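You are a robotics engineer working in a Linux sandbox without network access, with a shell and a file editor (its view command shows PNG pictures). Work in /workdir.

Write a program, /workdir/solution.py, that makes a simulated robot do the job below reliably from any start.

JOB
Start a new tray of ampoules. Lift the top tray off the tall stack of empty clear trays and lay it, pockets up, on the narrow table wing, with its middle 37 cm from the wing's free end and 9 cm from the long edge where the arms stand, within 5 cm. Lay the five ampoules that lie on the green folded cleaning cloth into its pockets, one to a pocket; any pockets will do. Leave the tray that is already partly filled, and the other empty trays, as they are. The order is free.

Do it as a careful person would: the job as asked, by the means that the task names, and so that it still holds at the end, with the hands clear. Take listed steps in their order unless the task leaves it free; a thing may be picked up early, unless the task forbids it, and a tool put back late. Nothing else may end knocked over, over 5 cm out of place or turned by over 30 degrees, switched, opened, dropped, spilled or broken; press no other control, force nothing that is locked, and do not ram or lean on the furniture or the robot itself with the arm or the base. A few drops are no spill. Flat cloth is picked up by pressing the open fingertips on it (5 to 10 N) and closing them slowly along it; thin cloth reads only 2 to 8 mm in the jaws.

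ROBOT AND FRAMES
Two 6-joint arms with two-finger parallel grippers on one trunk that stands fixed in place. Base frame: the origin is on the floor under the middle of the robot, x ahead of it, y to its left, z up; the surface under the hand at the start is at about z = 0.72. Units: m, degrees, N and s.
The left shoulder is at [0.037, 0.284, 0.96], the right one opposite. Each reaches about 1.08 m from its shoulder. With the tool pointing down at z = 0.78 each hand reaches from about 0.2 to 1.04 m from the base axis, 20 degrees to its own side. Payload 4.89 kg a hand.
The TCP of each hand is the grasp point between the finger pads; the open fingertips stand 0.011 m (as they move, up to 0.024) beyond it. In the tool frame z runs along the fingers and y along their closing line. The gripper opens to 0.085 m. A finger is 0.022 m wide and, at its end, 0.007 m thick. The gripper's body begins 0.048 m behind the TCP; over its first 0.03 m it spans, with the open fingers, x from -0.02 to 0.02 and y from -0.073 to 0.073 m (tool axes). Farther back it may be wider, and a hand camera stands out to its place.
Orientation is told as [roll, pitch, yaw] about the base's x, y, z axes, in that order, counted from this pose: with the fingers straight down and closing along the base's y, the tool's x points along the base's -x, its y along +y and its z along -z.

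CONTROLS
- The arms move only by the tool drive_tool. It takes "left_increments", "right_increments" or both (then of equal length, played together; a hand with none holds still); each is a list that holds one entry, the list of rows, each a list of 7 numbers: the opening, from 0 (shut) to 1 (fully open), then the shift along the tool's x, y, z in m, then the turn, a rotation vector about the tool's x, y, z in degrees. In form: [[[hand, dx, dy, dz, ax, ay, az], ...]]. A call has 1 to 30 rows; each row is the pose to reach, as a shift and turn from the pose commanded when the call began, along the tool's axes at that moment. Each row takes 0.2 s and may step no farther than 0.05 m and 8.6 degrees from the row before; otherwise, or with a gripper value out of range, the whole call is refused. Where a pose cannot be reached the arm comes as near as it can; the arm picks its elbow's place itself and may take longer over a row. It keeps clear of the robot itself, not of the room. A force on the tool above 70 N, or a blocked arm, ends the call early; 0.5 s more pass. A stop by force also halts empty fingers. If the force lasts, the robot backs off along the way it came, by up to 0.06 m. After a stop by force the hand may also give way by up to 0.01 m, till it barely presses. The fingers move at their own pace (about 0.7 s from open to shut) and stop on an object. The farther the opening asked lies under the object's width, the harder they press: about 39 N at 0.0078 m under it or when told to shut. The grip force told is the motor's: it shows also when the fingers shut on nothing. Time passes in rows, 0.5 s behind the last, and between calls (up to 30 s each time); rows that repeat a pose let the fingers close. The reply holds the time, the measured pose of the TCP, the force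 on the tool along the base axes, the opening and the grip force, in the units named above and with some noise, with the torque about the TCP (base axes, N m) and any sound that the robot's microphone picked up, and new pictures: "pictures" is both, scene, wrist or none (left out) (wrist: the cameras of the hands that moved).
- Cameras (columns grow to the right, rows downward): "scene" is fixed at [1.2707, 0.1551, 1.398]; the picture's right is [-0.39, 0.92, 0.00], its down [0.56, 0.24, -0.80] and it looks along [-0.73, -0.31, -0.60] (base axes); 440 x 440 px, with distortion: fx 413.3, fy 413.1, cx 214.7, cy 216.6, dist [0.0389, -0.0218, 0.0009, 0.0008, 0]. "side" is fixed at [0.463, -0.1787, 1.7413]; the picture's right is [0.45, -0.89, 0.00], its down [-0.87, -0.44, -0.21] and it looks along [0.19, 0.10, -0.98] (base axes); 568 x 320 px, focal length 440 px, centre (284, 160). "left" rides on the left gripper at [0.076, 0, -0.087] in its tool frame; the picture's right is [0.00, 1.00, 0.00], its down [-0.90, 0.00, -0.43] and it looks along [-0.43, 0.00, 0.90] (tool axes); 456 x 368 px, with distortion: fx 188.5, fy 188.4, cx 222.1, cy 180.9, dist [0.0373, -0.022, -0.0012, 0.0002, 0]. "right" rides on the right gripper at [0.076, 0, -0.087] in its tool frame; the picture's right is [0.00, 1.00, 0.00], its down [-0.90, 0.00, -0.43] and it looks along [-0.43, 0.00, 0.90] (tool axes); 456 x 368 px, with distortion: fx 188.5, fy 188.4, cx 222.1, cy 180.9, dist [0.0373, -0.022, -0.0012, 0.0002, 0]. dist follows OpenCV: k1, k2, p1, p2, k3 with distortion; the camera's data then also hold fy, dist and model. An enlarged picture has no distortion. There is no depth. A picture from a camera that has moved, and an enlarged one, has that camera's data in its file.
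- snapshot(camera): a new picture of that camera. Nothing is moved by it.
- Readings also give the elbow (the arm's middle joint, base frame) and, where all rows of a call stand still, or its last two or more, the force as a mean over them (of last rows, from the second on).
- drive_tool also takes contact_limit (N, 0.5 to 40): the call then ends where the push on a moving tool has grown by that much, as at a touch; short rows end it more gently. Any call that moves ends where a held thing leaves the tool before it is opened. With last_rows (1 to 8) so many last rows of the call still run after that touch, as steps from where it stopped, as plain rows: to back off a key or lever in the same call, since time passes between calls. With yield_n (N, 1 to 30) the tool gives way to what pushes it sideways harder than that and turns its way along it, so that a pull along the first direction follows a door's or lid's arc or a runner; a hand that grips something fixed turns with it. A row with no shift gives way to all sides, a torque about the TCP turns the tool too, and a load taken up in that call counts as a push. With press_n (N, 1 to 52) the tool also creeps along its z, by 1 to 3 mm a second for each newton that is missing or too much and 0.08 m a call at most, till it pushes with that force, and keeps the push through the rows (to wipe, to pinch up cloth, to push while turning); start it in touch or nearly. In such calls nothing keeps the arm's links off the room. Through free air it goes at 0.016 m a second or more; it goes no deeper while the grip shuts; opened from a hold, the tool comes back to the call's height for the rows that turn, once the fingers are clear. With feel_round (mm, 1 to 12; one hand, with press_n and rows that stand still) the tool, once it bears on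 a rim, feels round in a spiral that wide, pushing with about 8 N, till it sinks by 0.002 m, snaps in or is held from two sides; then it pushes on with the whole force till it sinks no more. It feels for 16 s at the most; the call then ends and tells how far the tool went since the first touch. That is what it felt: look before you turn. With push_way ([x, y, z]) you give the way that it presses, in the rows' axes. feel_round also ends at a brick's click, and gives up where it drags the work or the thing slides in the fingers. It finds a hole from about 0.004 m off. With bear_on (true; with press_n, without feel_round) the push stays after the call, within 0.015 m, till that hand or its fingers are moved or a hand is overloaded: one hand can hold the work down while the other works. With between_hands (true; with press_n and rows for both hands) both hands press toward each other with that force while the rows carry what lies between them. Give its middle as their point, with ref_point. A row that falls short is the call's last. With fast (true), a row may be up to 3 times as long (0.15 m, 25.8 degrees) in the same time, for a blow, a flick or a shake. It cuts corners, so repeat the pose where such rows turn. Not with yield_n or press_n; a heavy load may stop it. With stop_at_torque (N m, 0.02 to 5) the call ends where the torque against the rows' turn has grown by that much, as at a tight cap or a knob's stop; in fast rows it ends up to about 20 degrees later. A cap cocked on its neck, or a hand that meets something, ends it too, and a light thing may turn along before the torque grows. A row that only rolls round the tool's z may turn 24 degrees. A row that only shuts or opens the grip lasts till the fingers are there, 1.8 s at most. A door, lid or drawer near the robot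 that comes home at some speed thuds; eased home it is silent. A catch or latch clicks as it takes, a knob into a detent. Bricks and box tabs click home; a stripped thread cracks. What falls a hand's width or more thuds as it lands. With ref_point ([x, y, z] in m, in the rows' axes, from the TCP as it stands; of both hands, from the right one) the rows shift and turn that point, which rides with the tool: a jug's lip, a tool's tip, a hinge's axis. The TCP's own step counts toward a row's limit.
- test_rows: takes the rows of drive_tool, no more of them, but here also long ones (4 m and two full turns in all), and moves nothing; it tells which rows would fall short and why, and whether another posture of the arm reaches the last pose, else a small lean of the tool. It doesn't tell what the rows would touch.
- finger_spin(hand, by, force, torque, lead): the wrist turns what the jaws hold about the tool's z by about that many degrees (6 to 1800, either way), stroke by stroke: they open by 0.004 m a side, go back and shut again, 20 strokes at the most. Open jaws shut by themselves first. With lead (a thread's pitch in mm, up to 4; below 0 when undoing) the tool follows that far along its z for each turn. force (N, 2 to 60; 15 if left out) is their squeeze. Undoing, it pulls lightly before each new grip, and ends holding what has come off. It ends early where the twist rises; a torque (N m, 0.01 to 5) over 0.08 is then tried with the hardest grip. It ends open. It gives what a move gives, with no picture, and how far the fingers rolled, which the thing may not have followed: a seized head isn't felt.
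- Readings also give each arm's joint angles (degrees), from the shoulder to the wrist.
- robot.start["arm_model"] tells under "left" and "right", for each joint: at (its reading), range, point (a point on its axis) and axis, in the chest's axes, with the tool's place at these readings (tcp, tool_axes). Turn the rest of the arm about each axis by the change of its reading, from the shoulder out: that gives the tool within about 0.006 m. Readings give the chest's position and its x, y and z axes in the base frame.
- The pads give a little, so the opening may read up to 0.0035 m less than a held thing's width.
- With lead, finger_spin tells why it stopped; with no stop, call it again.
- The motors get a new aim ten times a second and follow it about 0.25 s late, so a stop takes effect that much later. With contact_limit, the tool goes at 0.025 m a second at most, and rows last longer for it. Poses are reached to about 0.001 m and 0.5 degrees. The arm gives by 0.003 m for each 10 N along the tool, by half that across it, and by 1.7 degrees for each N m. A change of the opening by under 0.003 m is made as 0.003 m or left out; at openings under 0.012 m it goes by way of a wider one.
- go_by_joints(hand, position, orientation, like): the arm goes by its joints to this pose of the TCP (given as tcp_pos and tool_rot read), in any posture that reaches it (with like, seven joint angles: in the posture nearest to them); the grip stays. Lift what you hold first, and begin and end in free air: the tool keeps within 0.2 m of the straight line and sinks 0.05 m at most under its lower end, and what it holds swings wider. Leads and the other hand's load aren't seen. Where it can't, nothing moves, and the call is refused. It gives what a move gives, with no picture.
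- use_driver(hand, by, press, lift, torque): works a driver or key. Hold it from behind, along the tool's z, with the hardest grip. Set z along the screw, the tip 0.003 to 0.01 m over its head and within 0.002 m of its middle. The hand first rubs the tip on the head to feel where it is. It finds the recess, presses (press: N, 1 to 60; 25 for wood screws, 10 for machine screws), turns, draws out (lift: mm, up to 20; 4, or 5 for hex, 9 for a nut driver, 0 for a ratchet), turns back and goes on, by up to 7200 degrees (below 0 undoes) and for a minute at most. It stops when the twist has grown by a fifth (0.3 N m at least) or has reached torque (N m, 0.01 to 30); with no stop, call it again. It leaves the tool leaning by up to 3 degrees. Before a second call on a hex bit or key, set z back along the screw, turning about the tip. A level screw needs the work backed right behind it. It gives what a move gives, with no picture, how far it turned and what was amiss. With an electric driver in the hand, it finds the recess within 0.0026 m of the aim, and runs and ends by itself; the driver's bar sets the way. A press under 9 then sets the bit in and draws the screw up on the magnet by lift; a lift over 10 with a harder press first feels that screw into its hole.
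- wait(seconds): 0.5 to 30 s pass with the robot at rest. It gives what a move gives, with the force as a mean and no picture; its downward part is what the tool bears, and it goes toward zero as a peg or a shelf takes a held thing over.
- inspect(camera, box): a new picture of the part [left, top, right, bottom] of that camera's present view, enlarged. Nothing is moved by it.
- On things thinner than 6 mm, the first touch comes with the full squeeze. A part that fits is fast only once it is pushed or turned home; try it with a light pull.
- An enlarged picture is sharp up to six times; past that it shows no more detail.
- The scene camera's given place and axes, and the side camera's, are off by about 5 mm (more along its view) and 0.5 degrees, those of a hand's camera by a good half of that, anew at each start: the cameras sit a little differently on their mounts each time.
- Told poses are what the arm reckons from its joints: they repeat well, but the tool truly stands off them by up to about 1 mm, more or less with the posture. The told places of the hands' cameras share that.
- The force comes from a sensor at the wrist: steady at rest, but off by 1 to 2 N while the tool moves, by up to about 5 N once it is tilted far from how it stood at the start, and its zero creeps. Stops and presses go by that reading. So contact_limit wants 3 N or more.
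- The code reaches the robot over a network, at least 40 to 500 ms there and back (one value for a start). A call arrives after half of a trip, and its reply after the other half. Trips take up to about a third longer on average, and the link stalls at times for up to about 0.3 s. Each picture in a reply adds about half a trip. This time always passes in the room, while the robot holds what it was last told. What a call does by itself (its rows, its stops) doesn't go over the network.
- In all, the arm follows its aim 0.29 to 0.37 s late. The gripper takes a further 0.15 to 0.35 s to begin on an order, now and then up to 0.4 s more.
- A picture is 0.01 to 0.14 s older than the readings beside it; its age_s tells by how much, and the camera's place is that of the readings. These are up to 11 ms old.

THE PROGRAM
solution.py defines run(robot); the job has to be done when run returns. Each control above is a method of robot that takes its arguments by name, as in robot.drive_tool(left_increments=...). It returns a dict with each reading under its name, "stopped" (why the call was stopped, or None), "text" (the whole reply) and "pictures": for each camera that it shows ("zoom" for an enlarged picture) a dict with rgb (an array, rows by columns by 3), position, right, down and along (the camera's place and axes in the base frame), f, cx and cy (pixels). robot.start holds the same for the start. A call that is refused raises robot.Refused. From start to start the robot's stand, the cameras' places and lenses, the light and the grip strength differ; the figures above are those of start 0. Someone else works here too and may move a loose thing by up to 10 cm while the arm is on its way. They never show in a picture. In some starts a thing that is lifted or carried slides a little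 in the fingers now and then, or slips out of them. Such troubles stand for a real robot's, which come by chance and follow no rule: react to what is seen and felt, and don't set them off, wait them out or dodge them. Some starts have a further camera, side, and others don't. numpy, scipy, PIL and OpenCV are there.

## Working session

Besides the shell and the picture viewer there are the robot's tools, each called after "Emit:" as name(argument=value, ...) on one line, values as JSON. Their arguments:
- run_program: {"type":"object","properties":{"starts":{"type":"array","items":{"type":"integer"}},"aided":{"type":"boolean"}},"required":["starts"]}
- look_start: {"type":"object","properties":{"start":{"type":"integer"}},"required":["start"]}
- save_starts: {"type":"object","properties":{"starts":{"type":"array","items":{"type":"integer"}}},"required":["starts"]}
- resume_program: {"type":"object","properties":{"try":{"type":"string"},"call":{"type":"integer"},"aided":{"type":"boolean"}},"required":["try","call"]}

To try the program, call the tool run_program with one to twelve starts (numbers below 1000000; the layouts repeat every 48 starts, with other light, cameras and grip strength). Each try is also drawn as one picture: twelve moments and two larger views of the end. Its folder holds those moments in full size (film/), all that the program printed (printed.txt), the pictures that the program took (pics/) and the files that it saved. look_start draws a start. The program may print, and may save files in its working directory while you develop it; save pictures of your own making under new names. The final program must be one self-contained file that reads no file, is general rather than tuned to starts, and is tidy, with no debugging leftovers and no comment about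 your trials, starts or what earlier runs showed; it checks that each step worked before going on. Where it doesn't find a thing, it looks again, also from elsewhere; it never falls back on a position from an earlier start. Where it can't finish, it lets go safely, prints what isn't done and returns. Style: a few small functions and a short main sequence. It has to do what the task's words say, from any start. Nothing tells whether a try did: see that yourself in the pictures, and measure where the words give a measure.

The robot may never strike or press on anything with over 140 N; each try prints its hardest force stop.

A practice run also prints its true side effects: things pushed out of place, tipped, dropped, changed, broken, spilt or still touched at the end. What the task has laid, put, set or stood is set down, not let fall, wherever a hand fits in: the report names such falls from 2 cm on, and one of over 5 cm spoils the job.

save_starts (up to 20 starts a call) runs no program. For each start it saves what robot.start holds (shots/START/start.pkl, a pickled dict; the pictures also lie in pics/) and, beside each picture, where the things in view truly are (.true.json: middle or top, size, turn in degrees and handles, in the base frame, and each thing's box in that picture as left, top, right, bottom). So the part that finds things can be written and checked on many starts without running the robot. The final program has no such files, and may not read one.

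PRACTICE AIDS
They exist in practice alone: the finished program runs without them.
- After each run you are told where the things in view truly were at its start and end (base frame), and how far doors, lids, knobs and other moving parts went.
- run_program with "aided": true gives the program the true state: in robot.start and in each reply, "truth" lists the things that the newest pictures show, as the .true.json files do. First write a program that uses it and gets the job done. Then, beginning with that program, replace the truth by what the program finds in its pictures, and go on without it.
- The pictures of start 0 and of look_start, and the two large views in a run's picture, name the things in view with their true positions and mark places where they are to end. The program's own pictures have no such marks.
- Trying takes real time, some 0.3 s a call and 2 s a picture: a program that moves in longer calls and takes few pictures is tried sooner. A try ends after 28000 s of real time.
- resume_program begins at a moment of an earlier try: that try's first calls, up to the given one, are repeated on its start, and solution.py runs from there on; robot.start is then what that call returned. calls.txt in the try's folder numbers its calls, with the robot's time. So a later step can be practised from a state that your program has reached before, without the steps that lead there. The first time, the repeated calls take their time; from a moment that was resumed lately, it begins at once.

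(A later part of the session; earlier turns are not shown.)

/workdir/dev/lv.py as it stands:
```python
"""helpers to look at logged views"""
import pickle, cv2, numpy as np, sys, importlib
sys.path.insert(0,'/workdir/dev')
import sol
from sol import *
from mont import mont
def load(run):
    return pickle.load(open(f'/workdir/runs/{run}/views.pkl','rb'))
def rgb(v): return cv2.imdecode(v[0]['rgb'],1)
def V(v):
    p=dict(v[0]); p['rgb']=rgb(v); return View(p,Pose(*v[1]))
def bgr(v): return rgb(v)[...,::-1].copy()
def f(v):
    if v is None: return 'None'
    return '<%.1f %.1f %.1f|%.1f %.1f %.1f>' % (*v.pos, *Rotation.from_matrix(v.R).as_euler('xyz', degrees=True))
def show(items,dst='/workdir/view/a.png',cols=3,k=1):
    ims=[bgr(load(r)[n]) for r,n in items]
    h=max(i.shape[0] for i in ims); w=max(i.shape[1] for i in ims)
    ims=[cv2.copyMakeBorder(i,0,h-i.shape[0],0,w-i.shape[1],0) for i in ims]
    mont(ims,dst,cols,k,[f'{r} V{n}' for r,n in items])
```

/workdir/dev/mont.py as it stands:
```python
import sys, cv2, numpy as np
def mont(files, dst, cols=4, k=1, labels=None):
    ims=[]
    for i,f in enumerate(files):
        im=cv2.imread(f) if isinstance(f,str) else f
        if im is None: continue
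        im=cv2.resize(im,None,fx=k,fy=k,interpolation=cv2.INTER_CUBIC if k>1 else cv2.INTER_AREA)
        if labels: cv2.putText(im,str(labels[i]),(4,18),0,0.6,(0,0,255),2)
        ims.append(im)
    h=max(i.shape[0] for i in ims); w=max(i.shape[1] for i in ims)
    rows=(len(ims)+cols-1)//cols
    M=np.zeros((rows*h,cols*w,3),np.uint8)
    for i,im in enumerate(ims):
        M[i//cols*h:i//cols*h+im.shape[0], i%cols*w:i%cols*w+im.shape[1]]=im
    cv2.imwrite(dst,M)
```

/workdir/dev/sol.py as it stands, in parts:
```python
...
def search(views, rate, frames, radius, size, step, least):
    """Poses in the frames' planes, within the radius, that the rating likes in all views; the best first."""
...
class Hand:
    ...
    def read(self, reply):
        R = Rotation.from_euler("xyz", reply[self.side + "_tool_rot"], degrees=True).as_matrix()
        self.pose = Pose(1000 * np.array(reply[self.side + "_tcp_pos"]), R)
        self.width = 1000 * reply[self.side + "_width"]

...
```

Emit:
run_program(starts=[2,3,4,5], aided=true)

```text
start 2: the program ran to its end; ended at 641 s after 304 calls; force stops 0; side effects: none; picture: runs/022_start2/film.png
truly, at the start (base frame, m): empty ampoule tray middle [0.806, -0.079, 0.771], turned -88.0 degrees; narrow table wing top [0.69, -0.03, 0.72], turned -90.0 degrees; ampoule middle [0.636, 0.095, 0.745], turned -90.0 degrees; empty ampoule tray top [0.806, -0.079, 0.768], turned -88.0 degrees; ampoule middle [0.636, 0.14, 0.745], turned -90.0 degrees; ampoule middle [0.636, 0.185, 0.745], turned -90.0 degrees; ampoule middle [0.636, 0.23, 0.745], turned -90.0 degrees; ampoule middle [0.696, 0.16, 0.745], turned -90.0 degrees; long carton flap middle [0.646, -0.378, 0.798], turned to 204.1 degrees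 (shut 0.0, open 170.0); empty ampoule tray middle [0.739, -0.252, 0.73], turned -179.0 degrees; empty ampoule tray middle [0.74, -0.252, 0.723], turned -178.0 degrees; folded cleaning cloth middle [0.63, 0.16, 0.73], turned -90.0 degrees; ampoule middle [0.675, -0.154, 0.726], turned -87.0 degrees; ampoule middle [0.674, -0.141, 0.726], turned -87.0 degrees; begun ampoule tray middle [0.674, -0.148, 0.723], turned -87.0 degrees; ampoule middle [0.673, -0.128, 0.726], turned -87.0 degrees
truly, at the end (base frame, m): empty ampoule tray middle [0.598, -0.041, 0.723], turned -88.0 degrees; narrow table wing top [0.69, -0.03, 0.72], turned -90.0 degrees; ampoule middle [0.636, 0.095, 0.745], turned -90.0 degrees; empty ampoule tray top [0.598, -0.041, 0.721], turned -88.0 degrees; ampoule middle [0.636, 0.14, 0.745], turned -90.0 degrees; ampoule middle [0.636, 0.185, 0.745], turned -90.0 degrees; ampoule middle [0.636, 0.23, 0.745], turned -90.0 degrees; ampoule middle [0.696, 0.16, 0.745], turned -90.0 degrees; short carton flap middle [0.513, -0.559, 0.824], turned to 3.9 degrees (shut 0.0, open 170.0); ampoule middle [0.604, -0.467, 0.779], turned 79.0 degrees; ampoule middle [0.547, -0.535, 0.769], turned -104.0 degrees; ampoule middle [0.596, -0.524, 0.78], turned -21.0 degrees; ampoule middle [0.571, -0.562, 0.778], turned -66.0 degrees; ampoule middle [0.57, -0.551, 0.775], turned -67.0 degrees; ampoule middle [0.622, -0.478, 0.778], turned 106.0 degrees; ampoule middle [0.618, -0.47, 0.772], turned 101.0 degrees
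truly, parts that move: long carton flap turns from 0 (shut) to 170 (open) degrees: 204.1 at the start, 204.1 to 204.1 on the way, 204.1 at the end; short carton flap turns from 0 (shut) to 170 (open) degrees: 3.9 at the start, 3.9 to 3.9 on the way, 3.9 at the end; carton side panel turns from 86 (shut) to 0 (open) degrees: 0.9 at the start, 0.9 to 0.9 on the way, 0.9 at the end; carton front panel turns from 86 (shut) to 0 (open) degrees: 0.9 at the start, 0.9 to 0.9 on the way, 0.9 at the end; carton end flap turns from 0 (shut) to 92 (open) degrees: 0 at the start, 0 to 0 on the way, 0 at the end
drop 0 ok in 2; drop 1 ok in 2; drop 2 ok in 2; drop 1 ok in 1; drop 0 ok in 1; drop 1 ok in 1; t 641.3 trays 15 amps 0 nudges 0 slips 1

start 3: the program ran to its end; ended at 1785 s after 677 calls; force stops 0; side effects: tray was pushed out of place; tray was pushed out of place; picture: runs/022_start3/film.png
truly, at the start (base frame, m): empty ampoule tray middle [0.906, -0.129, 0.771], turned -88.0 degrees; narrow table wing top [0.79, -0.08, 0.72], turned -90.0 degrees; ampoule middle [0.736, 0.045, 0.745], turned -90.0 degrees; empty ampoule tray top [0.906, -0.129, 0.768], turned -88.0 degrees; ampoule middle [0.736, 0.09, 0.745], turned -90.0 degrees; ampoule middle [0.736, 0.135, 0.745], turned -90.0 degrees; ampoule middle [0.736, 0.18, 0.745], turned -90.0 degrees; ampoule middle [0.796, 0.11, 0.745], turned -90.0 degrees; long carton flap middle [0.746, -0.428, 0.798], turned to 204.1 degrees (shut 0.0, open 170.0); folded cleaning cloth middle [0.73, 0.11, 0.73], turned -90.0 degrees; ampoule middle [0.775, -0.204, 0.726], turned -87.0 degrees; ampoule middle [0.774, -0.191, 0.726], turned -87.0 degrees; ampoule middle [0.773, -0.178, 0.726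], turned -87.0 degrees; begun ampoule tray middle [0.774, -0.198, 0.723], turned -87.0 degrees; ampoule middle [0.773, -0.165, 0.726], turned -87.0 degrees; ampoule middle [0.772, -0.152, 0.726], turned -87.0 degrees
truly, at the end (base frame, m): empty ampoule tray middle [0.9, -0.046, 0.744], turned -87.0 degrees; narrow table wing top [0.79, -0.08, 0.72], turned -90.0 degrees; ampoule middle [0.736, 0.045, 0.745], turned -90.0 degrees; empty ampoule tray top [0.9, -0.046, 0.742], turned -87.0 degrees; ampoule middle [0.736, 0.09, 0.745], turned -90.0 degrees; ampoule middle [0.736, 0.135, 0.745], turned -90.0 degrees; ampoule middle [0.736, 0.18, 0.745], turned -90.0 degrees; ampoule middle [0.796, 0.11, 0.745], turned -90.0 degrees; short carton flap middle [0.613, -0.609, 0.824], turned to 3.9 degrees (shut 0.0, open 170.0); ampoule middle [0.639, -0.54, 0.769], turned -29.0 degrees; ampoule middle [0.658, -0.532, 0.776], turned -54.0 degrees; ampoule middle [0.667, -0.5, 0.774], turned 80.0 degrees; ampoule middle [0.658, -0.553, 0.773], turned 87.0 degrees; ampoule middle [0.668, -0.535, 0.769], turned -53.0 degrees; ampoule middle [0.679, -0.493, 0.769], turned -90.0 degrees; ampoule middle [0.692, -0.508, 0.769], turned -86.0 degrees
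truly, parts that move: long carton flap turns from 0 (shut) to 170 (open) degrees: 204.1 at the start, 204.1 to 204.1 on the way, 204.1 at the end; short carton flap turns from 0 (shut) to 170 (open) degrees: 3.9 at the start, 3.9 to 3.9 on the way, 3.9 at the end; carton side panel turns from 86 (shut) to 0 (open) degrees: 0.9 at the start, 0.9 to 0.9 on the way, 0.9 at the end; carton end flap turns from 0 (shut) to 92 (open) degrees: 0 at the start, 0 to 0 on the way, -0 at the end
drop 1 ok in 7; drop 0 ok in 3; drop 1 ok in 6; drop 2 Not done: the new tray does not lie at its place
t 1784.4 trays 27 amps 0 nudges 0 slips 0

start 4: the program ran to its end; ended at 609 s after 297 calls; force stops 0; side effects: none; picture: runs/022_start4/film.png
truly, at the start (base frame, m): empty ampoule tray middle [0.806, -0.129, 0.771], turned -88.0 degrees; narrow table wing top [0.69, -0.08, 0.72], turned -90.0 degrees; ampoule middle [0.636, 0.045, 0.745], turned -90.0 degrees; empty ampoule tray top [0.806, -0.129, 0.768], turned -88.0 degrees; ampoule middle [0.636, 0.09, 0.745], turned -90.0 degrees; ampoule middle [0.636, 0.135, 0.745], turned -90.0 degrees; ampoule middle [0.636, 0.18, 0.745], turned -90.0 degrees; ampoule middle [0.696, 0.11, 0.745], turned -90.0 degrees; long carton flap middle [0.646, -0.428, 0.798], turned to 204.1 degrees (shut 0.0, open 170.0); ampoule middle [0.679, -0.51, 0.779], turned -40.0 degrees; ampoule middle [0.694, -0.511, 0.781], turned 138.0 degrees; ampoule middle [0.645, -0.526, 0.776], turned 96.0 degrees; ampoule middle [0.678, -0.523, 0.776], turned -42.0 degrees; ampoule middle [0.604, -0.517, 0.779], turned 79.0 degrees; empty ampoule tray middle [0.74, -0.302, 0.73], turned -179.0 degrees; ampoule middle [0.682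, -0.534, 0.779], turned -25.0 degrees
truly, at the end (base frame, m): empty ampoule tray middle [0.589, -0.08, 0.723], turned -92.0 degrees; narrow table wing top [0.69, -0.08, 0.72], turned -90.0 degrees; ampoule middle [0.636, 0.045, 0.745], turned -90.0 degrees; empty ampoule tray top [0.589, -0.08, 0.721], turned -92.0 degrees; ampoule middle [0.636, 0.09, 0.745], turned -90.0 degrees; ampoule middle [0.636, 0.135, 0.745], turned -90.0 degrees; ampoule middle [0.636, 0.18, 0.745], turned -90.0 degrees; ampoule middle [0.696, 0.11, 0.745], turned -90.0 degrees; short carton flap middle [0.514, -0.609, 0.824], turned to 3.9 degrees (shut 0.0, open 170.0); ampoule middle [0.558, -0.532, 0.776], turned -54.0 degrees; ampoule middle [0.539, -0.54, 0.769], turned -29.0 degrees; ampoule middle [0.604, -0.517, 0.779], turned 79.0 degrees; ampoule middle [0.568, -0.535, 0.769], turned -53.0 degrees; long carton flap middle [0.646, -0.428, 0.798], turned to 204.1 degrees (shut 0.0, open 170.0); ampoule middle [0.558, -0.553, 0.773], turned 87.0 degrees; ampoule middle [0.553, -0.575, 0.769], turned 84.0 degrees
truly, parts that move: long carton flap turns from 0 (shut) to 170 (open) degrees: 204.1 at the start, 204.1 to 204.1 on the way, 204.1 at the end; short carton flap turns from 0 (shut) to 170 (open) degrees: 3.9 at the start, 3.9 to 3.9 on the way, 3.9 at the end; carton end flap turns from 0 (shut) to 92 (open) degrees: 0 at the start, 0 to 0 on the way, 0 at the end
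drop 1 ok in 2; drop 0 ok in 2; drop 0 ok in 2; drop 1 ok in 1; drop 1 ok in 1; drop 1 ok in 1; t 609.2 trays 15 amps 0 nudges 0 slips 2

start 5: the program ran to its end; ended at 540 s after 267 calls; force stops 0; side effects: none; picture: runs/022_start5/film.png
truly, at the start (base frame, m): empty ampoule tray middle [0.856, -0.129, 0.771], turned -88.0 degrees; narrow table wing top [0.74, -0.08, 0.72], turned -90.0 degrees; ampoule middle [0.686, 0.045, 0.745], turned -90.0 degrees; empty ampoule tray top [0.856, -0.129, 0.768], turned -88.0 degrees; ampoule middle [0.686, 0.09, 0.745], turned -90.0 degrees; ampoule middle [0.686, 0.135, 0.745], turned -90.0 degrees; ampoule middle [0.686, 0.18, 0.745], turned -90.0 degrees; ampoule middle [0.746, 0.11, 0.745], turned -90.0 degrees; ampoule middle [0.723, -0.178, 0.726], turned -87.0 degrees; ampoule middle [0.724, -0.191, 0.726], turned -87.0 degrees; ampoule middle [0.723, -0.165, 0.726], turned -87.0 degrees; ampoule middle [0.725, -0.204, 0.726], turned -87.0 degrees; ampoule middle [0.722, -0.152, 0.726], turned -87.0 degrees; ampoule middle [0.721, -0.139, 0.726], turned -87.0 degrees; begun ampoule tray middle [0.724, -0.198, 0.723], turned -87.0 degrees; long carton flap middle [0.696, -0.428, 0.798], turned to 204.1 degrees (shut 0.0, open 170.0)
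truly, at the end (base frame, m): empty ampoule tray middle [0.64, -0.12, 0.723], turned -92.0 degrees; narrow table wing top [0.74, -0.08, 0.72], turned -90.0 degrees; ampoule middle [0.686, 0.045, 0.745], turned -90.0 degrees; empty ampoule tray top [0.64, -0.12, 0.721], turned -92.0 degrees; ampoule middle [0.686, 0.09, 0.745], turned -90.0 degrees; ampoule middle [0.686, 0.135, 0.745], turned -90.0 degrees; ampoule middle [0.686, 0.18, 0.745], turned -90.0 degrees; ampoule middle [0.746, 0.11, 0.745], turned -90.0 degrees; short carton flap middle [0.563, -0.609, 0.824], turned to 3.9 degrees (shut 0.0, open 170.0); ampoule middle [0.608, -0.532, 0.776], turned -54.0 degrees; ampoule middle [0.608, -0.553, 0.773], turned 87.0 degrees; ampoule middle [0.654, -0.517, 0.779], turned 79.0 degrees; long carton flap middle [0.696, -0.428, 0.798], turned to 204.1 degrees (shut 0.0, open 170.0); ampoule middle [0.631, -0.568, 0.78], turned -113.0 degrees; ampoule middle [0.646, -0.574, 0.78], turned -21.0 degrees; ampoule middle [0.668, -0.52, 0.772], turned 101.0 degrees
truly, parts that move: long carton flap turns from 0 (shut) to 170 (open) degrees: 204.1 at the start, 204.1 to 204.1 on the way, 204.1 at the end; short carton flap turns from 0 (shut) to 170 (open) degrees: 3.9 at the start, 3.9 to 3.9 on the way, 3.9 at the end; carton end flap turns from 0 (shut) to 92 (open) degrees: 0 at the start, 0 to 0 on the way, 0 at the end; carton side panel turns from 86 (shut) to 0 (open) degrees: 0.9 at the start, 0.9 to 0.9 on the way, 0.9 at the end
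drop 1 ok in 2; drop 1 ok in 2; drop 0 ok in 1; drop 0 ok in 1; drop 0 ok in 0; drop 0 ok in 1; t 540.4 trays 13 amps 0 nudges 0 slips 2
```

```bash
cd /workdir/dev; cat > tl.py <<'E'
from lv import *
import re
run=sys.argv[1]; L=open(f'/workdir/runs/{run}/log.txt').read().split('\n'); D=load(run); last=None; n0=0
for l in L:
    m=re.search(r' V(\d+)$',l)
    if m:
        T=[t for t in (D[int(m[1])][2] or []) if t['name']=='empty ampoule tray' and 'centre' in t]
        if T: last=T
    if 'find_tray ->' in l:
        print(l[:150],'| true',[(np.round(np.array(t['centre'])*1000).tolist(),t['yaw']+90,t['tilt']) for t in last[:1]])
    elif 'DROPPED' in l or 'push_off [' in l: print(l[:120])
    elif 'STOP' in l and ('held' in l or len(sys.argv)>2): print(l[:125])
    elif 'tray_grip' in l and len(sys.argv)>2: print(l)
E
python tl.py 022_start3 | head -48
```

```text
  31.2 #19 DROPPED at row 1
 117.4 #48 find_tray -> [<877.6 -103.6 773.2|0.3 -3.5 0.2>, [V16, V17]] | true [([879.0, -104.0, 770.0], 1.0, 3)]
 191.6 #74 find_tray -> [<842.7 -295.3 745.0|-11.2 -4.5 -93.9>, [V26, V27]] | true [([885.0, -102.0, 769.0], -3.0, 4)]
 290.0 #106 find_tray -> [<884.5 -100.9 773.7|0.4 -3.5 -1.8>, [V39, V40]] | true [([885.0, -102.0, 769.0], -3.0, 4)]
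 303.4 #116 find_tray -> [<835.2 -107.9 727.3|0.2 -0.5 1.5>, [V41, V42]] | true [([836.0, -107.0, 723.0], 2.0, 0)]
 317.3 #125 find_tray -> [<835.1 -107.6 727.3|0.1 -0.1 1.5>, [V43, V44]] | true [([836.0, -107.0, 723.0], 2.0, 0)]
 331.0 #134 find_tray -> [<832.4 -108.2 727.0|0.0 0.1 0.2>, [V45, V46]] | true [([833.0, -108.0, 723.0], 0.0, 0)]
 354.7 #148 find_tray -> [<688.8 -121.3 727.0|-0.1 0.3 -0.1>, [V47, V48]] | true [([690.0, -121.0, 723.0], 0.0, 0)]
 360.0 #152 find_tray -> [<688.9 -121.2 726.8|0.0 0.1 -0.1>, [V49, V50]] | true [([690.0, -121.0, 723.0], 0.0, 0)]
 458.0 #188 find_tray -> [<904.6 -128.5 774.7|0.2 -3.5 2.2>, [V62, V63]] | true [([906.0, -129.0, 770.0], 2.0, 4)]
 469.2 #195 DROPPED at row 0
 551.0 #224 find_tray -> [<884.9 -111.3 773.6|0.2 -3.5 2.2>, [V75, V76]] | true [([886.0, -111.0, 769.0], 2.0, 4)]
 564.3 #234 find_tray -> [<882.4 -112.8 771.5|-0.3 -4.2 3.7>, [V77, V78]] | true [([884.0, -112.0, 769.0], 4.0, 4)]
 597.9 #248 find_tray -> [<689.3 -122.1 727.1|-0.1 0.2 0.3>, [V79, V80]] | true [([690.0, -122.0, 723.0], 0.0, 0)]
 603.8 #252 find_tray -> [<689.1 -122.2 727.2|-0.0 0.3 0.3>, [V81, V82]] | true [([690.0, -122.0, 723.0], 0.0, 0)]
 711.1 #287 find_tray -> [<903.6 -128.6 774.7|0.2 -3.5 2.2>, [V94, V95]] | true [([905.0, -128.0, 770.0], 2.0, 4)]
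 807.4 #319 find_tray -> [<912.5 -128.2 775.2|0.2 -3.5 2.2>, [V107, V108]] | true [([915.0, -129.0, 771.0], 2.0, 4)]
 820.7 #329 find_tray -> [<903.9 -129.5 773.2|-0.5 -3.4 5.0>, [V109, V110]] | true [([905.0, -129.0, 770.0], 5.0, 4)]
 842.6 #336 DROPPED at row 1
 850.7 #343 find_tray -> [<840.8 -101.6 729.4|0.1 -5.3 -6.0>, [V111, V112]] | true [([842.0, -101.0, 726.0], -6.0, 6)]
 866.0 #353 find_tray -> [<838.1 -100.8 727.0|-0.2 0.3 -5.0>, [V113, V114]] | true [([839.0, -100.0, 723.0], -5.0, 0)]
 879.9 #362 find_tray -> [<837.8 -100.8 727.4|0.0 -0.1 -5.0>, [V115, V116]] | true [([839.0, -100.0, 723.0], -5.0, 0)]
 904.5 #376 find_tray -> [<688.5 -121.2 727.2|0.0 0.2 0.8>, [V117, V118]] | true [([690.0, -121.0, 723.0], 1.0, 0)]
 909.9 #380 find_tray -> [<688.4 -121.4 727.5|0.1 -0.1 0.8>, [V119, V120]] | true [([690.0, -121.0, 723.0], 1.0, 0)]
1014.6 #416 find_tray -> [<904.2 -161.8 774.5|0.8 -3.4 -7.8>, [V132, V133]] | true [([900.0, -46.0, 744.0], 3.0, 13)]
1109.8 #448 find_tray -> [<904.1 -162.8 774.5|0.8 -3.4 -7.8>, [V145, V146]] | true [([900.0, -46.0, 744.0], 3.0, 13)]
1207.6 #480 find_tray -> [<904.2 -161.8 774.5|0.8 -3.4 -7.8>, [V158, V159]] | true [([900.0, -46.0, 744.0], 3.0, 13)]
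1302.2 #512 find_tray -> [<907.2 -113.7 775.0|0.7 -3.4 -5.8>, [V171, V172]] | true [([900.0, -46.0, 744.0], 3.0, 13)]
1397.6 #544 find_tray -> [<904.0 -145.6 774.6|0.7 -3.4 -5.8>, [V184, V185]] | true [([900.0, -46.0, 744.0], 3.0, 13)]
1510.9 #580 find_tray -> [<903.6 -158.7 774.5|0.8 -3.4 -7.8>, [V199, V200]] | true [([900.0, -46.0, 744.0], 3.0, 13)]
1604.2 #612 find_tray -> [<904.1 -162.8 774.5|0.8 -3.4 -7.8>, [V212, V213]] | true [([900.0, -46.0, 744.0], 3.0, 13)]
1691.2 #644 find_tray -> [<907.2 -113.7 775.0|0.7 -3.4 -5.8>, [V225, V226]] | true [([900.0, -46.0, 744.0], 3.0, 13)]
1780.2 #676 find_tray -> [<904.1 -162.8 774.5|0.8 -3.4 -7.8>, [V238, V239]] | true [([900.0, -46.0, 744.0], 3.0, 13)]
```

```bash
cd /workdir/dev; L=../runs/022_start3/log.txt; awk '$1>=117 && $1<=128' $L | grep -v best_fit | cut -c1-150; echo; awk '$1>=303 && $1<=345' $L | grep -E " r |move_tray \[" | cut -c1-150; echo; awk '$1>=909 && $1<=935' $L | grep -E " r |move_tray \[" | cut -c1-150
```

```text
 117.4 #47   r 2 rows open 85 -> [ 907.4 -153.2  949.4] [-0.2, 0.3, -88.0] w 85.2 gf 0.1 F [-0.2, -0.2, 0.0]  
 117.4 #48 V17
 117.4 #48 find_tray -> [<877.6 -103.6 773.2|0.3 -3.5 0.2>, [V16, V17]]
 117.4 #48 tray_grip -> <0.0 55.0 15.0|0.0 0.0 -90.0>
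 117.4 #48 move_tray [right, site, <877.6 -103.6 773.2|0.3 -3.5 0.2>, <0.0 55.0 15.0|0.0 0.0 -90.0>]
 119.9 #49   r 6 rows open 70 -> [875.4 -47.6 808.4] [3.2, 0.4, -89.6] w 70.0 gf 0.0 F [0.1, -0.3, -0.1]  
 121.2 #50   r 3 rows open 70 -> [875.9 -47.9 796.5] [3.2, 0.4, -89.6] w 70.0 gf 0.1 F [-0.2, -0.2, -0.2] lim 
 122.8 #51   r 4 rows open 70 -> [875.7 -47.8 788.2] [3.2, 0.4, -89.6] w 70.0 gf 0.1 F [-0.3, -0.1, 0.1] lim 
 125.1 #52   r 2 rows open 54 -> [875.9 -47.8 789.5] [3.3, 0.4, -89.6] w 54.4 gf 0.7 F [-0.1, -0.1, 1.0]  
 126.8 #53   r 2 rows open 70 -> [876.  -47.8 788.2] [3.3, 0.4, -89.6] w 70.4 gf 0.1 F [0.1, -0.3, -0.1]  

 303.4 #115   r 4 rows open 85 -> [ 908.7 -148.3  826.1] [-0.3, 0.0, -91.6] w 85.2 gf 0.0 F [-0.1, 0.2, -0.4]  
 303.4 #116 move_tray [right, site, <835.2 -107.9 727.3|0.2 -0.5 1.5>, <0.0 55.0 15.0|0.0 0.0 -90.0>]
 307.1 #117   r 5 rows open 70 -> [833.3 -51.7 806. ] [0.2, 0.2, -88.3] w 70.4 gf 0.1 F [0.2, -0.5, -0.3]  
 309.9 #118   r 11 rows open 70 -> [833.1 -51.8 765. ] [0.2, 0.2, -88.3] w 70.4 gf 0.8 F [0.6, 0.0, 0.6] lim STOP stopped in row 11 (right hand): the 
 311.1 #119   r 2 rows open 70 -> [833.  -51.8 765.3] [0.2, 0.2, -88.4] w 70.4 gf 0.1 F [0.7, -0.2, 0.8]  
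 312.2 #120   r 2 rows open 70 -> [833.  -51.7 765.5] [0.2, 0.2, -88.4] w 70.4 gf 0.6 F [0.5, -0.2, 0.5]  
 313.8 #121   r 4 rows open 70 -> [833.1 -51.6 790.5] [0.1, 0.2, -88.4] w 70.4 gf 0.0 F [0.0, -0.1, -0.3]  
 315.6 #122   r 5 rows open 85 -> [ 777.2 -156.8  826.1] [0.2, 0.3, -88.4] w 85.2 gf 0.1 F [0.2, 0.3, -0.3]  
 317.3 #124   r 4 rows open 85 -> [ 861.9 -154.7  826.2] [0.0, 0.2, -88.3] w 85.2 gf 0.1 F [-0.1, -0.2, -0.3]  
 317.3 #125 move_tray [right, site, <835.1 -107.6 727.3|0.1 -0.1 1.5>, <0.0 55.0 15.0|0.0 0.0 -90.0>]
 320.8 #126   r 4 rows open 70 -> [833.2 -52.9 804.7] [0.1, 0.2, -88.3] w 70.4 gf 0.0 F [0.6, -0.5, 0.0]  
 323.5 #127   r 11 rows open 70 -> [833.1 -52.4 764.3] [0.1, 0.2, -88.3] w 70.4 gf 0.1 F [0.1, 0.0, -0.3] lim STOP stopped in row 11 (right hand): the
 324.7 #128   r 2 rows open 70 -> [833.2 -52.4 764.6] [0.1, 0.2, -88.3] w 70.4 gf 0.1 F [0.2, 0.0, -0.2]  
 325.9 #129   r 2 rows open 70 -> [833.2 -52.4 764.6] [0.1, 0.2, -88.3] w 70.4 gf 0.0 F [0.1, -0.4, -0.3]  
 327.5 #130   r 4 rows open 70 -> [833.5 -52.4 790.1] [0.1, 0.2, -88.3] w 70.4 gf 0.0 F [0.3, -0.3, -0.4]  
 329.2 #131   r 5 rows open 85 -> [ 777.1 -157.5  826.5] [0.2, 0.3, -88.4] w 85.2 gf 0.1 F [0.4, 0.1, -0.1]  
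 331.0 #133   r 4 rows open 85 -> [ 862.1 -155.2  826.1] [0.0, 0.2, -88.3] w 85.2 gf 0.1 F [0.3, -0.3, -0.4]  
 331.0 #134 move_tray [right, site, <832.4 -108.2 727.0|0.0 0.1 0.2>, <0.0 35.0 15.0|0.0 0.0 -90.0>]
 334.3 #135   r 4 rows open 70 -> [832.1 -73.5 804.1] [-0.1, 0.0, -89.9] w 70.4 gf 0.0 F [0.2, -0.2, -0.6]  
 337.3 #136   r 11 rows open 70 -> [832.4 -73.8 749.8] [-0.1, 0.1, -89.9] w 70.4 gf 0.2 F [0.3, 0.2, -0.3] lim 
 338.9 #137   r 4 rows open 70 -> [832.5 -73.7 741.8] [-0.1, 0.0, -89.9] w 70.4 gf 0.3 F [0.0, 0.0, 0.6] lim 
 340.4 #138   r 2 rows open 54 -> [832.5 -73.7 742.3] [0.0, 0.0, -89.9] w 60.0 gf 24.4 F [0.1, 0.0, 0.2]  
 341.8 #139   r 3 rows open 54 -> [832.6 -73.4 794. ] [-0.1, 0.0, -89.9] w 60.0 gf 23.9 F [0.2, -0.3, -0.5]  
 344.9 #140   r 12 rows open 54 -> [689.8 -86.8 750.5] [0.0, 0.0, -90.4] w 60.0 gf 24.5 F [0.3, 0.3, 0.1]  

 909.9 #379   r 4 rows open 85 -> [ 716.  -169.1  813.1] [-0.1, 0.1, -89.0] w 85.2 gf 0.2 F [-0.2, -0.1, -0.2]  
 909.9 #380 move_tray [right, site, <688.4 -121.4 727.5|0.1 -0.1 0.8>, <0.0 0.0 15.0|0.0 0.0 -90.0>]
 913.4 #381   r 3 rows open 70 -> [ 687.9 -120.9  804.7] [0.0, 0.0, -89.0] w 70.0 gf 0.0 F [0.2, -0.3, -0.1]  
 916.4 #382   r 11 rows open 70 -> [ 688.  -121.1  750.6] [-0.1, 0.1, -89.0] w 70.0 gf 0.0 F [0.3, -0.4, 0.5] lim 
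 917.9 #383   r 4 rows open 70 -> [ 687.8 -121.   742.5] [-0.1, 0.1, -89.0] w 70.0 gf 0.1 F [0.1, -0.3, 0.6] lim 
 919.5 #384   r 2 rows open 54 -> [ 687.8 -121.   742.8] [-0.1, 0.0, -89.0] w 60.0 gf 24.4 F [-0.1, -0.2, 0.6]  
 920.9 #385   r 3 rows open 54 -> [ 687.7 -121.3  801.8] [-0.1, 0.0, -89.0] w 60.0 gf 24.9 F [0.1, -0.3, -0.2]  
 924.4 #386   r 14 rows open 54 -> [ 903.1 -128.8  798.3] [3.3, 0.3, -87.7] w 60.0 gf 23.7 F [-0.3, -0.5, 0.2]  
 926.5 #387   r 6 rows open 54 -> [ 903.9 -128.4  788.7] [3.4, 0.3, -87.7] w 60.0 gf 24.7 F [-0.2, -0.3, 0.8] lim STOP stopped in row 6 (right hand): 
 927.6 #388   r 2 rows open 54 -> [ 903.9 -128.4  788.7] [3.4, 0.3, -87.7] w 60.0 gf 23.8 F [-0.3, -0.5, 0.3]  
 929.2 #389   r 2 rows open 70 -> [ 903.9 -128.4  788.7] [3.4, 0.3, -87.7] w 70.0 gf 0.0 F [-0.4, -0.4, 0.4]  
 930.7 #390   r 4 rows open 70 -> [ 901.7 -128.5  814.1] [3.4, 0.3, -87.7] w 70.0 gf 0.0 F [-0.2, -0.9, -0.1]  
 932.4 #391   r 4 rows open 85 -> [ 848.1 -179.7  860.9] [0.0, -0.2, -87.7] w 85.2 gf 0.0 F [0.0, -0.1, 0.5]  
 934.2 #393   r 4 rows open 85 -> [ 932.8 -176.2  860.8] [-0.1, -0.3, -87.7] w 85.2 gf 0.1 F [0.1, -0.7, -0.1]  
```

```bash
cd /workdir/dev; python -c "
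from lv import *
D=load('022_start3')
for n in (119,120,121,122,123):
    print(n,[(np.round(np.array(t['centre'])*1000).tolist(),t['yaw']+90,t['tilt']) for t in D[n][2] if 'tray' in t['name'] and 'centre' in t])
show([('022_start3',n) for n in (109,111,115,121,122,123,132,26)],cols=4,k=0.9)"; for s in 2 4 5; do grep -B3 "held thing left" ../runs/022_start$s/log.txt | grep " r " | cut -c1-110; echo; done
```

```text
119 [([690.0, -121.0, 723.0], 1.0, 0), ([773.0, -198.0, 723.0], 3.0, 0), ([839.0, -307.0, 731.0], 266.0, 1)]
120 [([690.0, -121.0, 723.0], 1.0, 0), ([773.0, -198.0, 723.0], 3.0, 0), ([896.0, -209.0, 730.0], -5.0, 1)]
121 [([900.0, -46.0, 744.0], 3.0, 13), ([901.0, -222.0, 744.0], -4.0, 2), ([896.0, -224.0, 737.0], -6.0, 1), ([896.0, -209.0, 730.0], -5.0, 1), ([916.0, -117.0, 748.0], -3.0, 16), ([914.0, -122.0, 743.0], -3.0, 16), ([895.0, -205.0, 723.0], -5.0, 0)]
122 [([900.0, -46.0, 744.0], 3.0, 13), ([916.0, -117.0, 748.0], -3.0, 16), ([901.0, -222.0, 744.0], -4.0, 2), ([914.0, -122.0, 743.0], -3.0, 16), ([896.0, -224.0, 737.0], -6.0, 1), ([896.0, -209.0, 730.0], -5.0, 1), ([895.0, -205.0, 723.0], -5.0, 0), ([915.0, -53.0, 739.0], 4.0, 13), ([839.0, -307.0, 731.0], 266.0, 1)]
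123 [([900.0, -46.0, 744.0], 3.0, 13), ([916.0, -117.0, 748.0], -3.0, 16), ([914.0, -122.0, 743.0], -3.0, 16), ([915.0, -53.0, 739.0], 4.0, 13), ([901.0, -222.0, 744.0], -4.0, 2)]
 326.3 #161   r 4 rows open 70 -> [594.7 -73.8 742.6] [-0.3, 0.0, -90.3] w 70.0 gf 0.0 F [0.3, 0.3, 0.4] lim 
 329.0 #162   r 2 rows open 54 -> [594.5 -73.8 742.7] [0.1, -0.2, -90.3] w 60.0 gf 19.6 F [0.7, 0.0, -0.1]  
 331.1 #163   r 3 rows open 54 -> [594.7 -73.5 801.7] [-0.3, -0.3, -90.3] w 60.0 gf 20.0 F [0.6, -0.1, -0.4]  
 333.5 #164   r 14 rows open 54 -> [685.8 -37.  809.8] [1.4, 0.0, -89.1] w 54.7 gf 0.0 F [-0.1, 0.5, 0.4]  STO

 161.4 #85   r 2 rows open 54 -> [722.8 -37.9 744.9] [6.3, -0.3, -80.4] w 59.9 gf 20.9 F [0.5, 0.6, -0.3]  
 162.8 #86   r 3 rows open 54 -> [721.9 -37.7 794.7] [6.0, -0.2, -80.4] w 59.9 gf 21.8 F [0.3, 1.1, -0.4]  
 166.0 #87   r 12 rows open 54 -> [ 589.7 -101.4  751. ] [-0.1, -0.1, -90.1] w 59.9 gf 21.4 F [-0.3, 0.1, -0.1
 167.1 #88   r 6 rows open 54 -> [ 590.1 -101.5  747.8] [-0.1, 0.3, -90.0] w 52.0 gf 0.1 F [1.0, 0.7, 1.0] lim
 324.4 #162   r 4 rows open 70 -> [ 588.8 -122.6  741.7] [0.0, 0.0, -90.2] w 70.0 gf 0.1 F [0.4, 0.8, -0.4] li
 326.6 #163   r 2 rows open 54 -> [ 588.8 -122.6  741.9] [0.0, 0.0, -90.2] w 59.9 gf 21.3 F [0.3, 1.0, -0.1]  
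 328.0 #164   r 3 rows open 54 -> [ 588.7 -122.7  801.7] [0.0, 0.0, -90.2] w 59.9 gf 21.3 F [1.2, 0.7, -1.1]  
 330.4 #165   r 14 rows open 54 -> [689.6 -88.1 809.8] [1.6, 0.3, -88.7] w 54.4 gf 0.1 F [0.0, 0.5, -0.8]  STO

 221.6 #113   r 4 rows open 70 -> [ 638.6 -125.5  741.3] [-0.5, 0.2, -90.0] w 70.4 gf 0.1 F [0.0, -0.2, -0.1] 
 224.0 #114   r 2 rows open 54 -> [ 638.6 -125.5  741.5] [-0.5, 0.2, -90.0] w 60.0 gf 17.1 F [0.1, -0.2, 0.0] 
 225.4 #115   r 3 rows open 54 -> [ 638.5 -125.7  800.7] [-0.5, 0.2, -90.0] w 60.0 gf 17.9 F [0.3, -0.1, -0.4]
 227.2 #116   r 14 rows open 54 -> [684.8 -72.6 809.6] [0.4, 0.0, -89.4] w 53.1 gf 0.0 F [0.1, 0.0, 0.7]  STOP
 344.2 #170   r 4 rows open 70 -> [ 639.6 -102.6  742.6] [-0.3, -1.9, -91.2] w 70.4 gf 0.0 F [-0.7, -0.3, -0.4
 346.5 #171   r 2 rows open 54 -> [ 639.6 -102.6  742.7] [-0.3, -1.9, -91.2] w 60.0 gf 18.4 F [-0.8, -0.3, -0.
 347.7 #172   r 2 rows open 54 -> [ 639.7 -102.7  765.6] [-0.3, -1.9, -91.2] w 60.0 gf 17.8 F [0.0, -0.2, -0.3
 350.0 #173   r 8 rows open 54 -> [ 637.9 -126.3  750.6] [0.3, -0.1, -90.2] w 49.9 gf 2.3 F [-0.1, -0.4, 0.2] 
```

View /workdir/view/a.png

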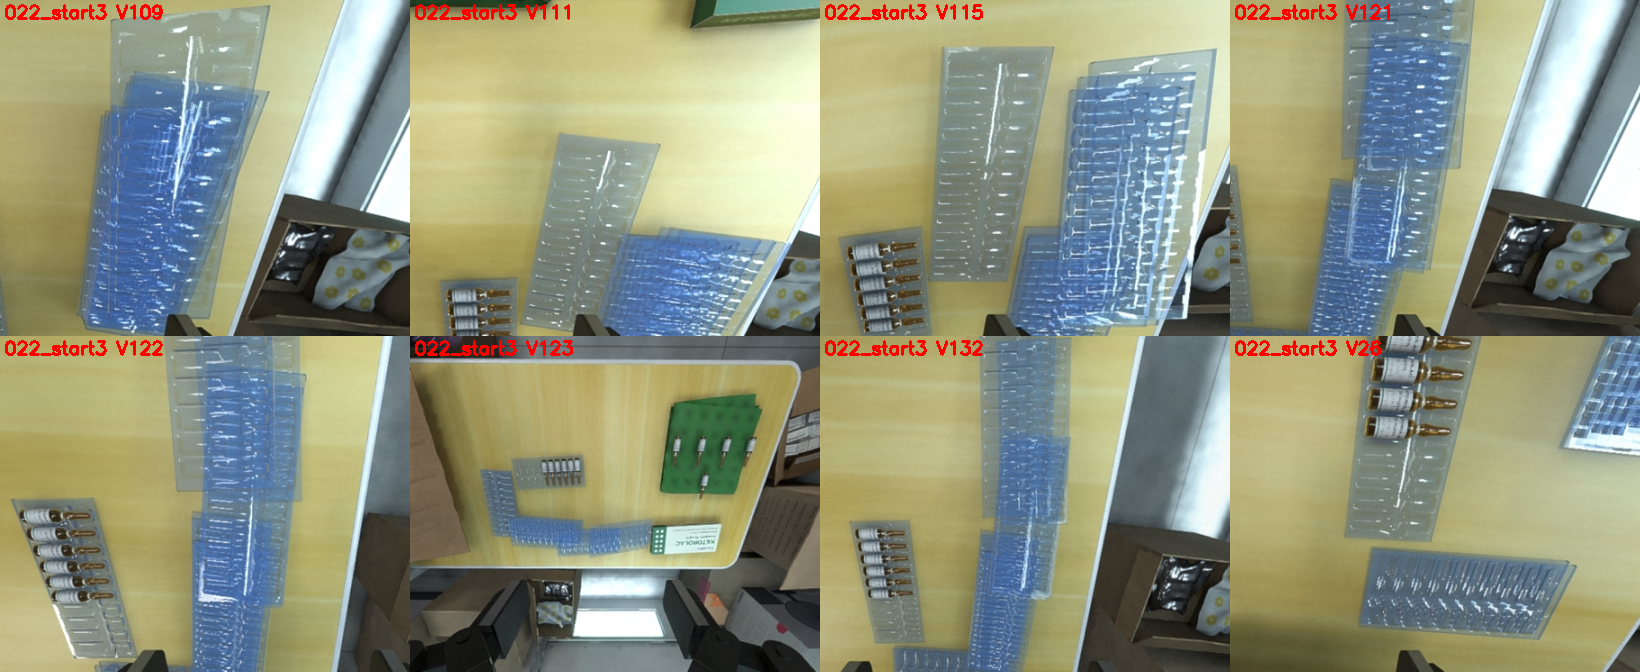

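```bash
cd /workdir/dev; L=../runs/022_start3/log.txt; grep -m1 "survey ->" $L; awk '($1>=191 && $1<=205) || ($1>=290 && $1<=299)|| ($1>=551 && $1<=560)|| ($1>=711 && $1<=722)|| ($1>=807 && $1<=816)' $L | grep -E " r |move_tray \[|best_fit.*0\.[89]" | grep -v "open 85" | cut -c1-135; grep "survey ->" ../runs/020*/log.txt | sed 's/.*\[<\(.*\)>\]\], .*/\1/' 
```

```text
  18.6 #12 survey -> [[<600.0 248.0 720.0|0.0 0.0 0.0>, <690.0 -122.0 720.0|0.0 0.0 0.0>, <690.0 -57.0 720.0|0.0 0.0 0.0>, <729.4 106.0 740.0|0.0 0.0 67.2>, [<905.0 -129.5 767.7|0.2 -3.5 2.2>, <772.3 -197.0 739.0|0.0 0.0 2.0>, <838.0 -302.0 739.0|0.0 0.0 -90.0>]], <904.6 -129.5 774.7|0.2 -3.5 2.2>, [V3, V4]]
 191.6 #74 best_fit -> [<842.7 -295.3 745.0|-11.2 -4.5 -93.9>, 0.90]
 191.6 #74 move_tray [right, site, <842.7 -295.3 745.0|-11.2 -4.5 -93.9>, <0.0 0.0 15.0|0.0 0.0 90.0>]
 197.3 #75   r 13 rows open 70 -> [ 847.4 -293.1  804.6] [-4.6, 11.3, -4.8] w 70.4 gf 0.0 F [0.5, 0.1, -0.2]  
 199.6 #76   r 8 rows open 70 -> [ 846.8 -293.3  766.8] [-4.6, 11.3, -4.9] w 70.4 gf 0.1 F [0.7, 0.2, 0.2] lim 
 201.2 #77   r 4 rows open 70 -> [ 845.8 -293.2  759.4] [-4.6, 11.3, -4.9] w 70.4 gf 0.1 F [0.8, 0.2, -0.2] lim 
 202.7 #78   r 2 rows open 54 -> [ 845.8 -293.2  759.3] [-4.6, 11.3, -4.9] w 54.4 gf 0.0 F [0.5, 0.0, 0.1]  
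 204.3 #79   r 2 rows open 70 -> [ 845.8 -293.1  759.3] [-4.6, 11.3, -4.9] w 70.4 gf 0.0 F [0.7, 0.2, 0.0]  
 290.0 #106 move_tray [right, site, <884.5 -100.9 773.7|0.4 -3.5 -1.8>, <0.0 55.0 15.0|0.0 0.0 -90.0>]
 292.4 #107   r 6 rows open 70 -> [884.  -44.8 809. ] [3.3, 0.5, -91.7] w 70.4 gf 0.1 F [0.2, -0.3, 0.0]  
 293.8 #108   r 3 rows open 70 -> [883.9 -45.2 797.2] [3.3, 0.5, -91.7] w 70.4 gf 0.0 F [0.2, 0.1, -0.1] lim 
 295.3 #109   r 4 rows open 70 -> [884.6 -45.  789.2] [3.3, 0.5, -91.7] w 70.4 gf 0.1 F [0.0, -0.1, 0.0] lim 
 296.9 #110   r 2 rows open 54 -> [884.6 -45.  789.3] [3.3, 0.5, -91.7] w 54.4 gf 0.0 F [-0.1, 0.0, -0.3]  
 298.4 #111   r 2 rows open 70 -> [884.6 -45.  789.3] [3.3, 0.5, -91.7] w 70.4 gf 0.1 F [0.4, -0.4, -0.1]  
 551.0 #224 move_tray [right, site, <884.9 -111.3 773.6|0.2 -3.5 2.2>, <0.0 50.0 15.0|0.0 0.0 -90.0>]
 553.4 #225   r 6 rows open 70 -> [881.2 -61.3 809.1] [3.6, 0.0, -87.8] w 70.0 gf 0.1 F [0.4, -0.5, 0.2]  
 554.8 #226   r 3 rows open 70 -> [881.2 -61.6 797.3] [3.6, 0.0, -87.8] w 70.0 gf 0.1 F [0.3, -0.7, 0.0] lim 
 556.3 #227   r 4 rows open 70 -> [882.  -61.1 789.3] [3.6, 0.0, -87.8] w 70.0 gf 0.1 F [-0.4, -0.5, -0.4] lim 
 557.9 #228   r 2 rows open 54 -> [882.  -61.1 789.2] [3.6, 0.0, -87.8] w 54.1 gf 0.0 F [-0.1, -0.7, 0.2]  
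 559.4 #229   r 2 rows open 70 -> [882.  -61.1 789.2] [3.6, 0.0, -87.8] w 70.0 gf 0.0 F [0.2, -1.0, -0.3]  
 711.1 #287 move_tray [right, site, <903.6 -128.6 774.7|0.2 -3.5 2.2>, <0.0 0.0 15.0|0.0 0.0 -90.0>]
 713.3 #288   r 5 rows open 70 -> [ 902.3 -128.5  810.4] [3.7, 0.0, -87.8] w 70.0 gf 0.2 F [-0.1, -0.4, 0.2]  
 714.7 #289   r 3 rows open 70 -> [ 902.3 -128.5  798.1] [3.8, 0.0, -87.8] w 70.0 gf 0.0 F [-0.2, -0.4, 0.4] lim 
 716.2 #290   r 4 rows open 70 -> [ 902.8 -128.1  790.5] [3.7, 0.0, -87.8] w 70.0 gf 0.1 F [0.1, -0.9, 0.4] lim 
 718.0 #291   r 2 rows open 54 -> [ 903.5 -128.2  792.9] [4.1, 0.0, -87.8] w 54.4 gf 0.7 F [0.1, -0.5, 3.5]  
 719.6 #292   r 2 rows open 70 -> [ 903.3 -128.2  790.6] [3.7, 0.2, -87.8] w 70.4 gf 0.0 F [0.0, -0.8, 0.0]  
 721.2 #293   r 4 rows open 70 -> [ 901.5 -128.3  815. ] [3.7, 0.2, -87.8] w 70.4 gf 0.0 F [-0.3, -0.6, -0.3]  
 807.4 #319 move_tray [right, site, <912.5 -128.2 775.2|0.2 -3.5 2.2>, <0.0 55.0 15.0|0.0 0.0 -90.0>]
 809.6 #320   r 5 rows open 70 -> [908.3 -73.3 810.4] [3.5, 0.1, -87.8] w 70.4 gf 0.0 F [-0.2, -0.6, 0.3]  
 811.0 #321   r 3 rows open 70 -> [908.3 -73.5 797.8] [3.5, 0.2, -87.8] w 70.4 gf 0.1 F [0.0, -0.5, 0.4] lim 
 812.6 #322   r 4 rows open 70 -> [909.2 -73.1 790.3] [3.5, 0.2, -87.8] w 70.4 gf 0.0 F [0.1, -0.3, 0.3] lim 
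 814.2 #323   r 2 rows open 54 -> [909.3 -73.3 791.2] [3.4, 0.2, -87.8] w 54.4 gf 0.7 F [0.4, -0.3, 1.6]  
 815.8 #324   r 2 rows open 70 -> [909.2 -73.3 790. ] [3.4, 0.2, -87.8] w 70.4 gf 0.1 F [0.0, -0.4, 0.3]  
904.6 -78.5 768.0|0.1 -3.4 2.0>, <772.5 -148.9 739.0|0.0 0.0 2.0>, <838.0 -254.0 739.0|0.0 0.0 -90.0
806.0 -78.6 768.5|0.5 -3.6 2.0>, <736.3 -252.3 739.0|0.0 0.0 -86.0>, <672.4 -147.2 739.0|0.0 0.0 2.0
905.1 -128.6 767.4|-0.3 -3.5 1.9>, <840.0 -304.0 739.0|0.0 0.0 -90.0>, <774.5 -197.0 739.0|0.0 0.0 2.0
806.7 -130.2 767.1|-0.2 -3.7 2.1>, <740.0 -302.0 739.0|0.0 0.0 -90.0>, <674.2 -197.0 739.0|0.0 0.0 2.0
```

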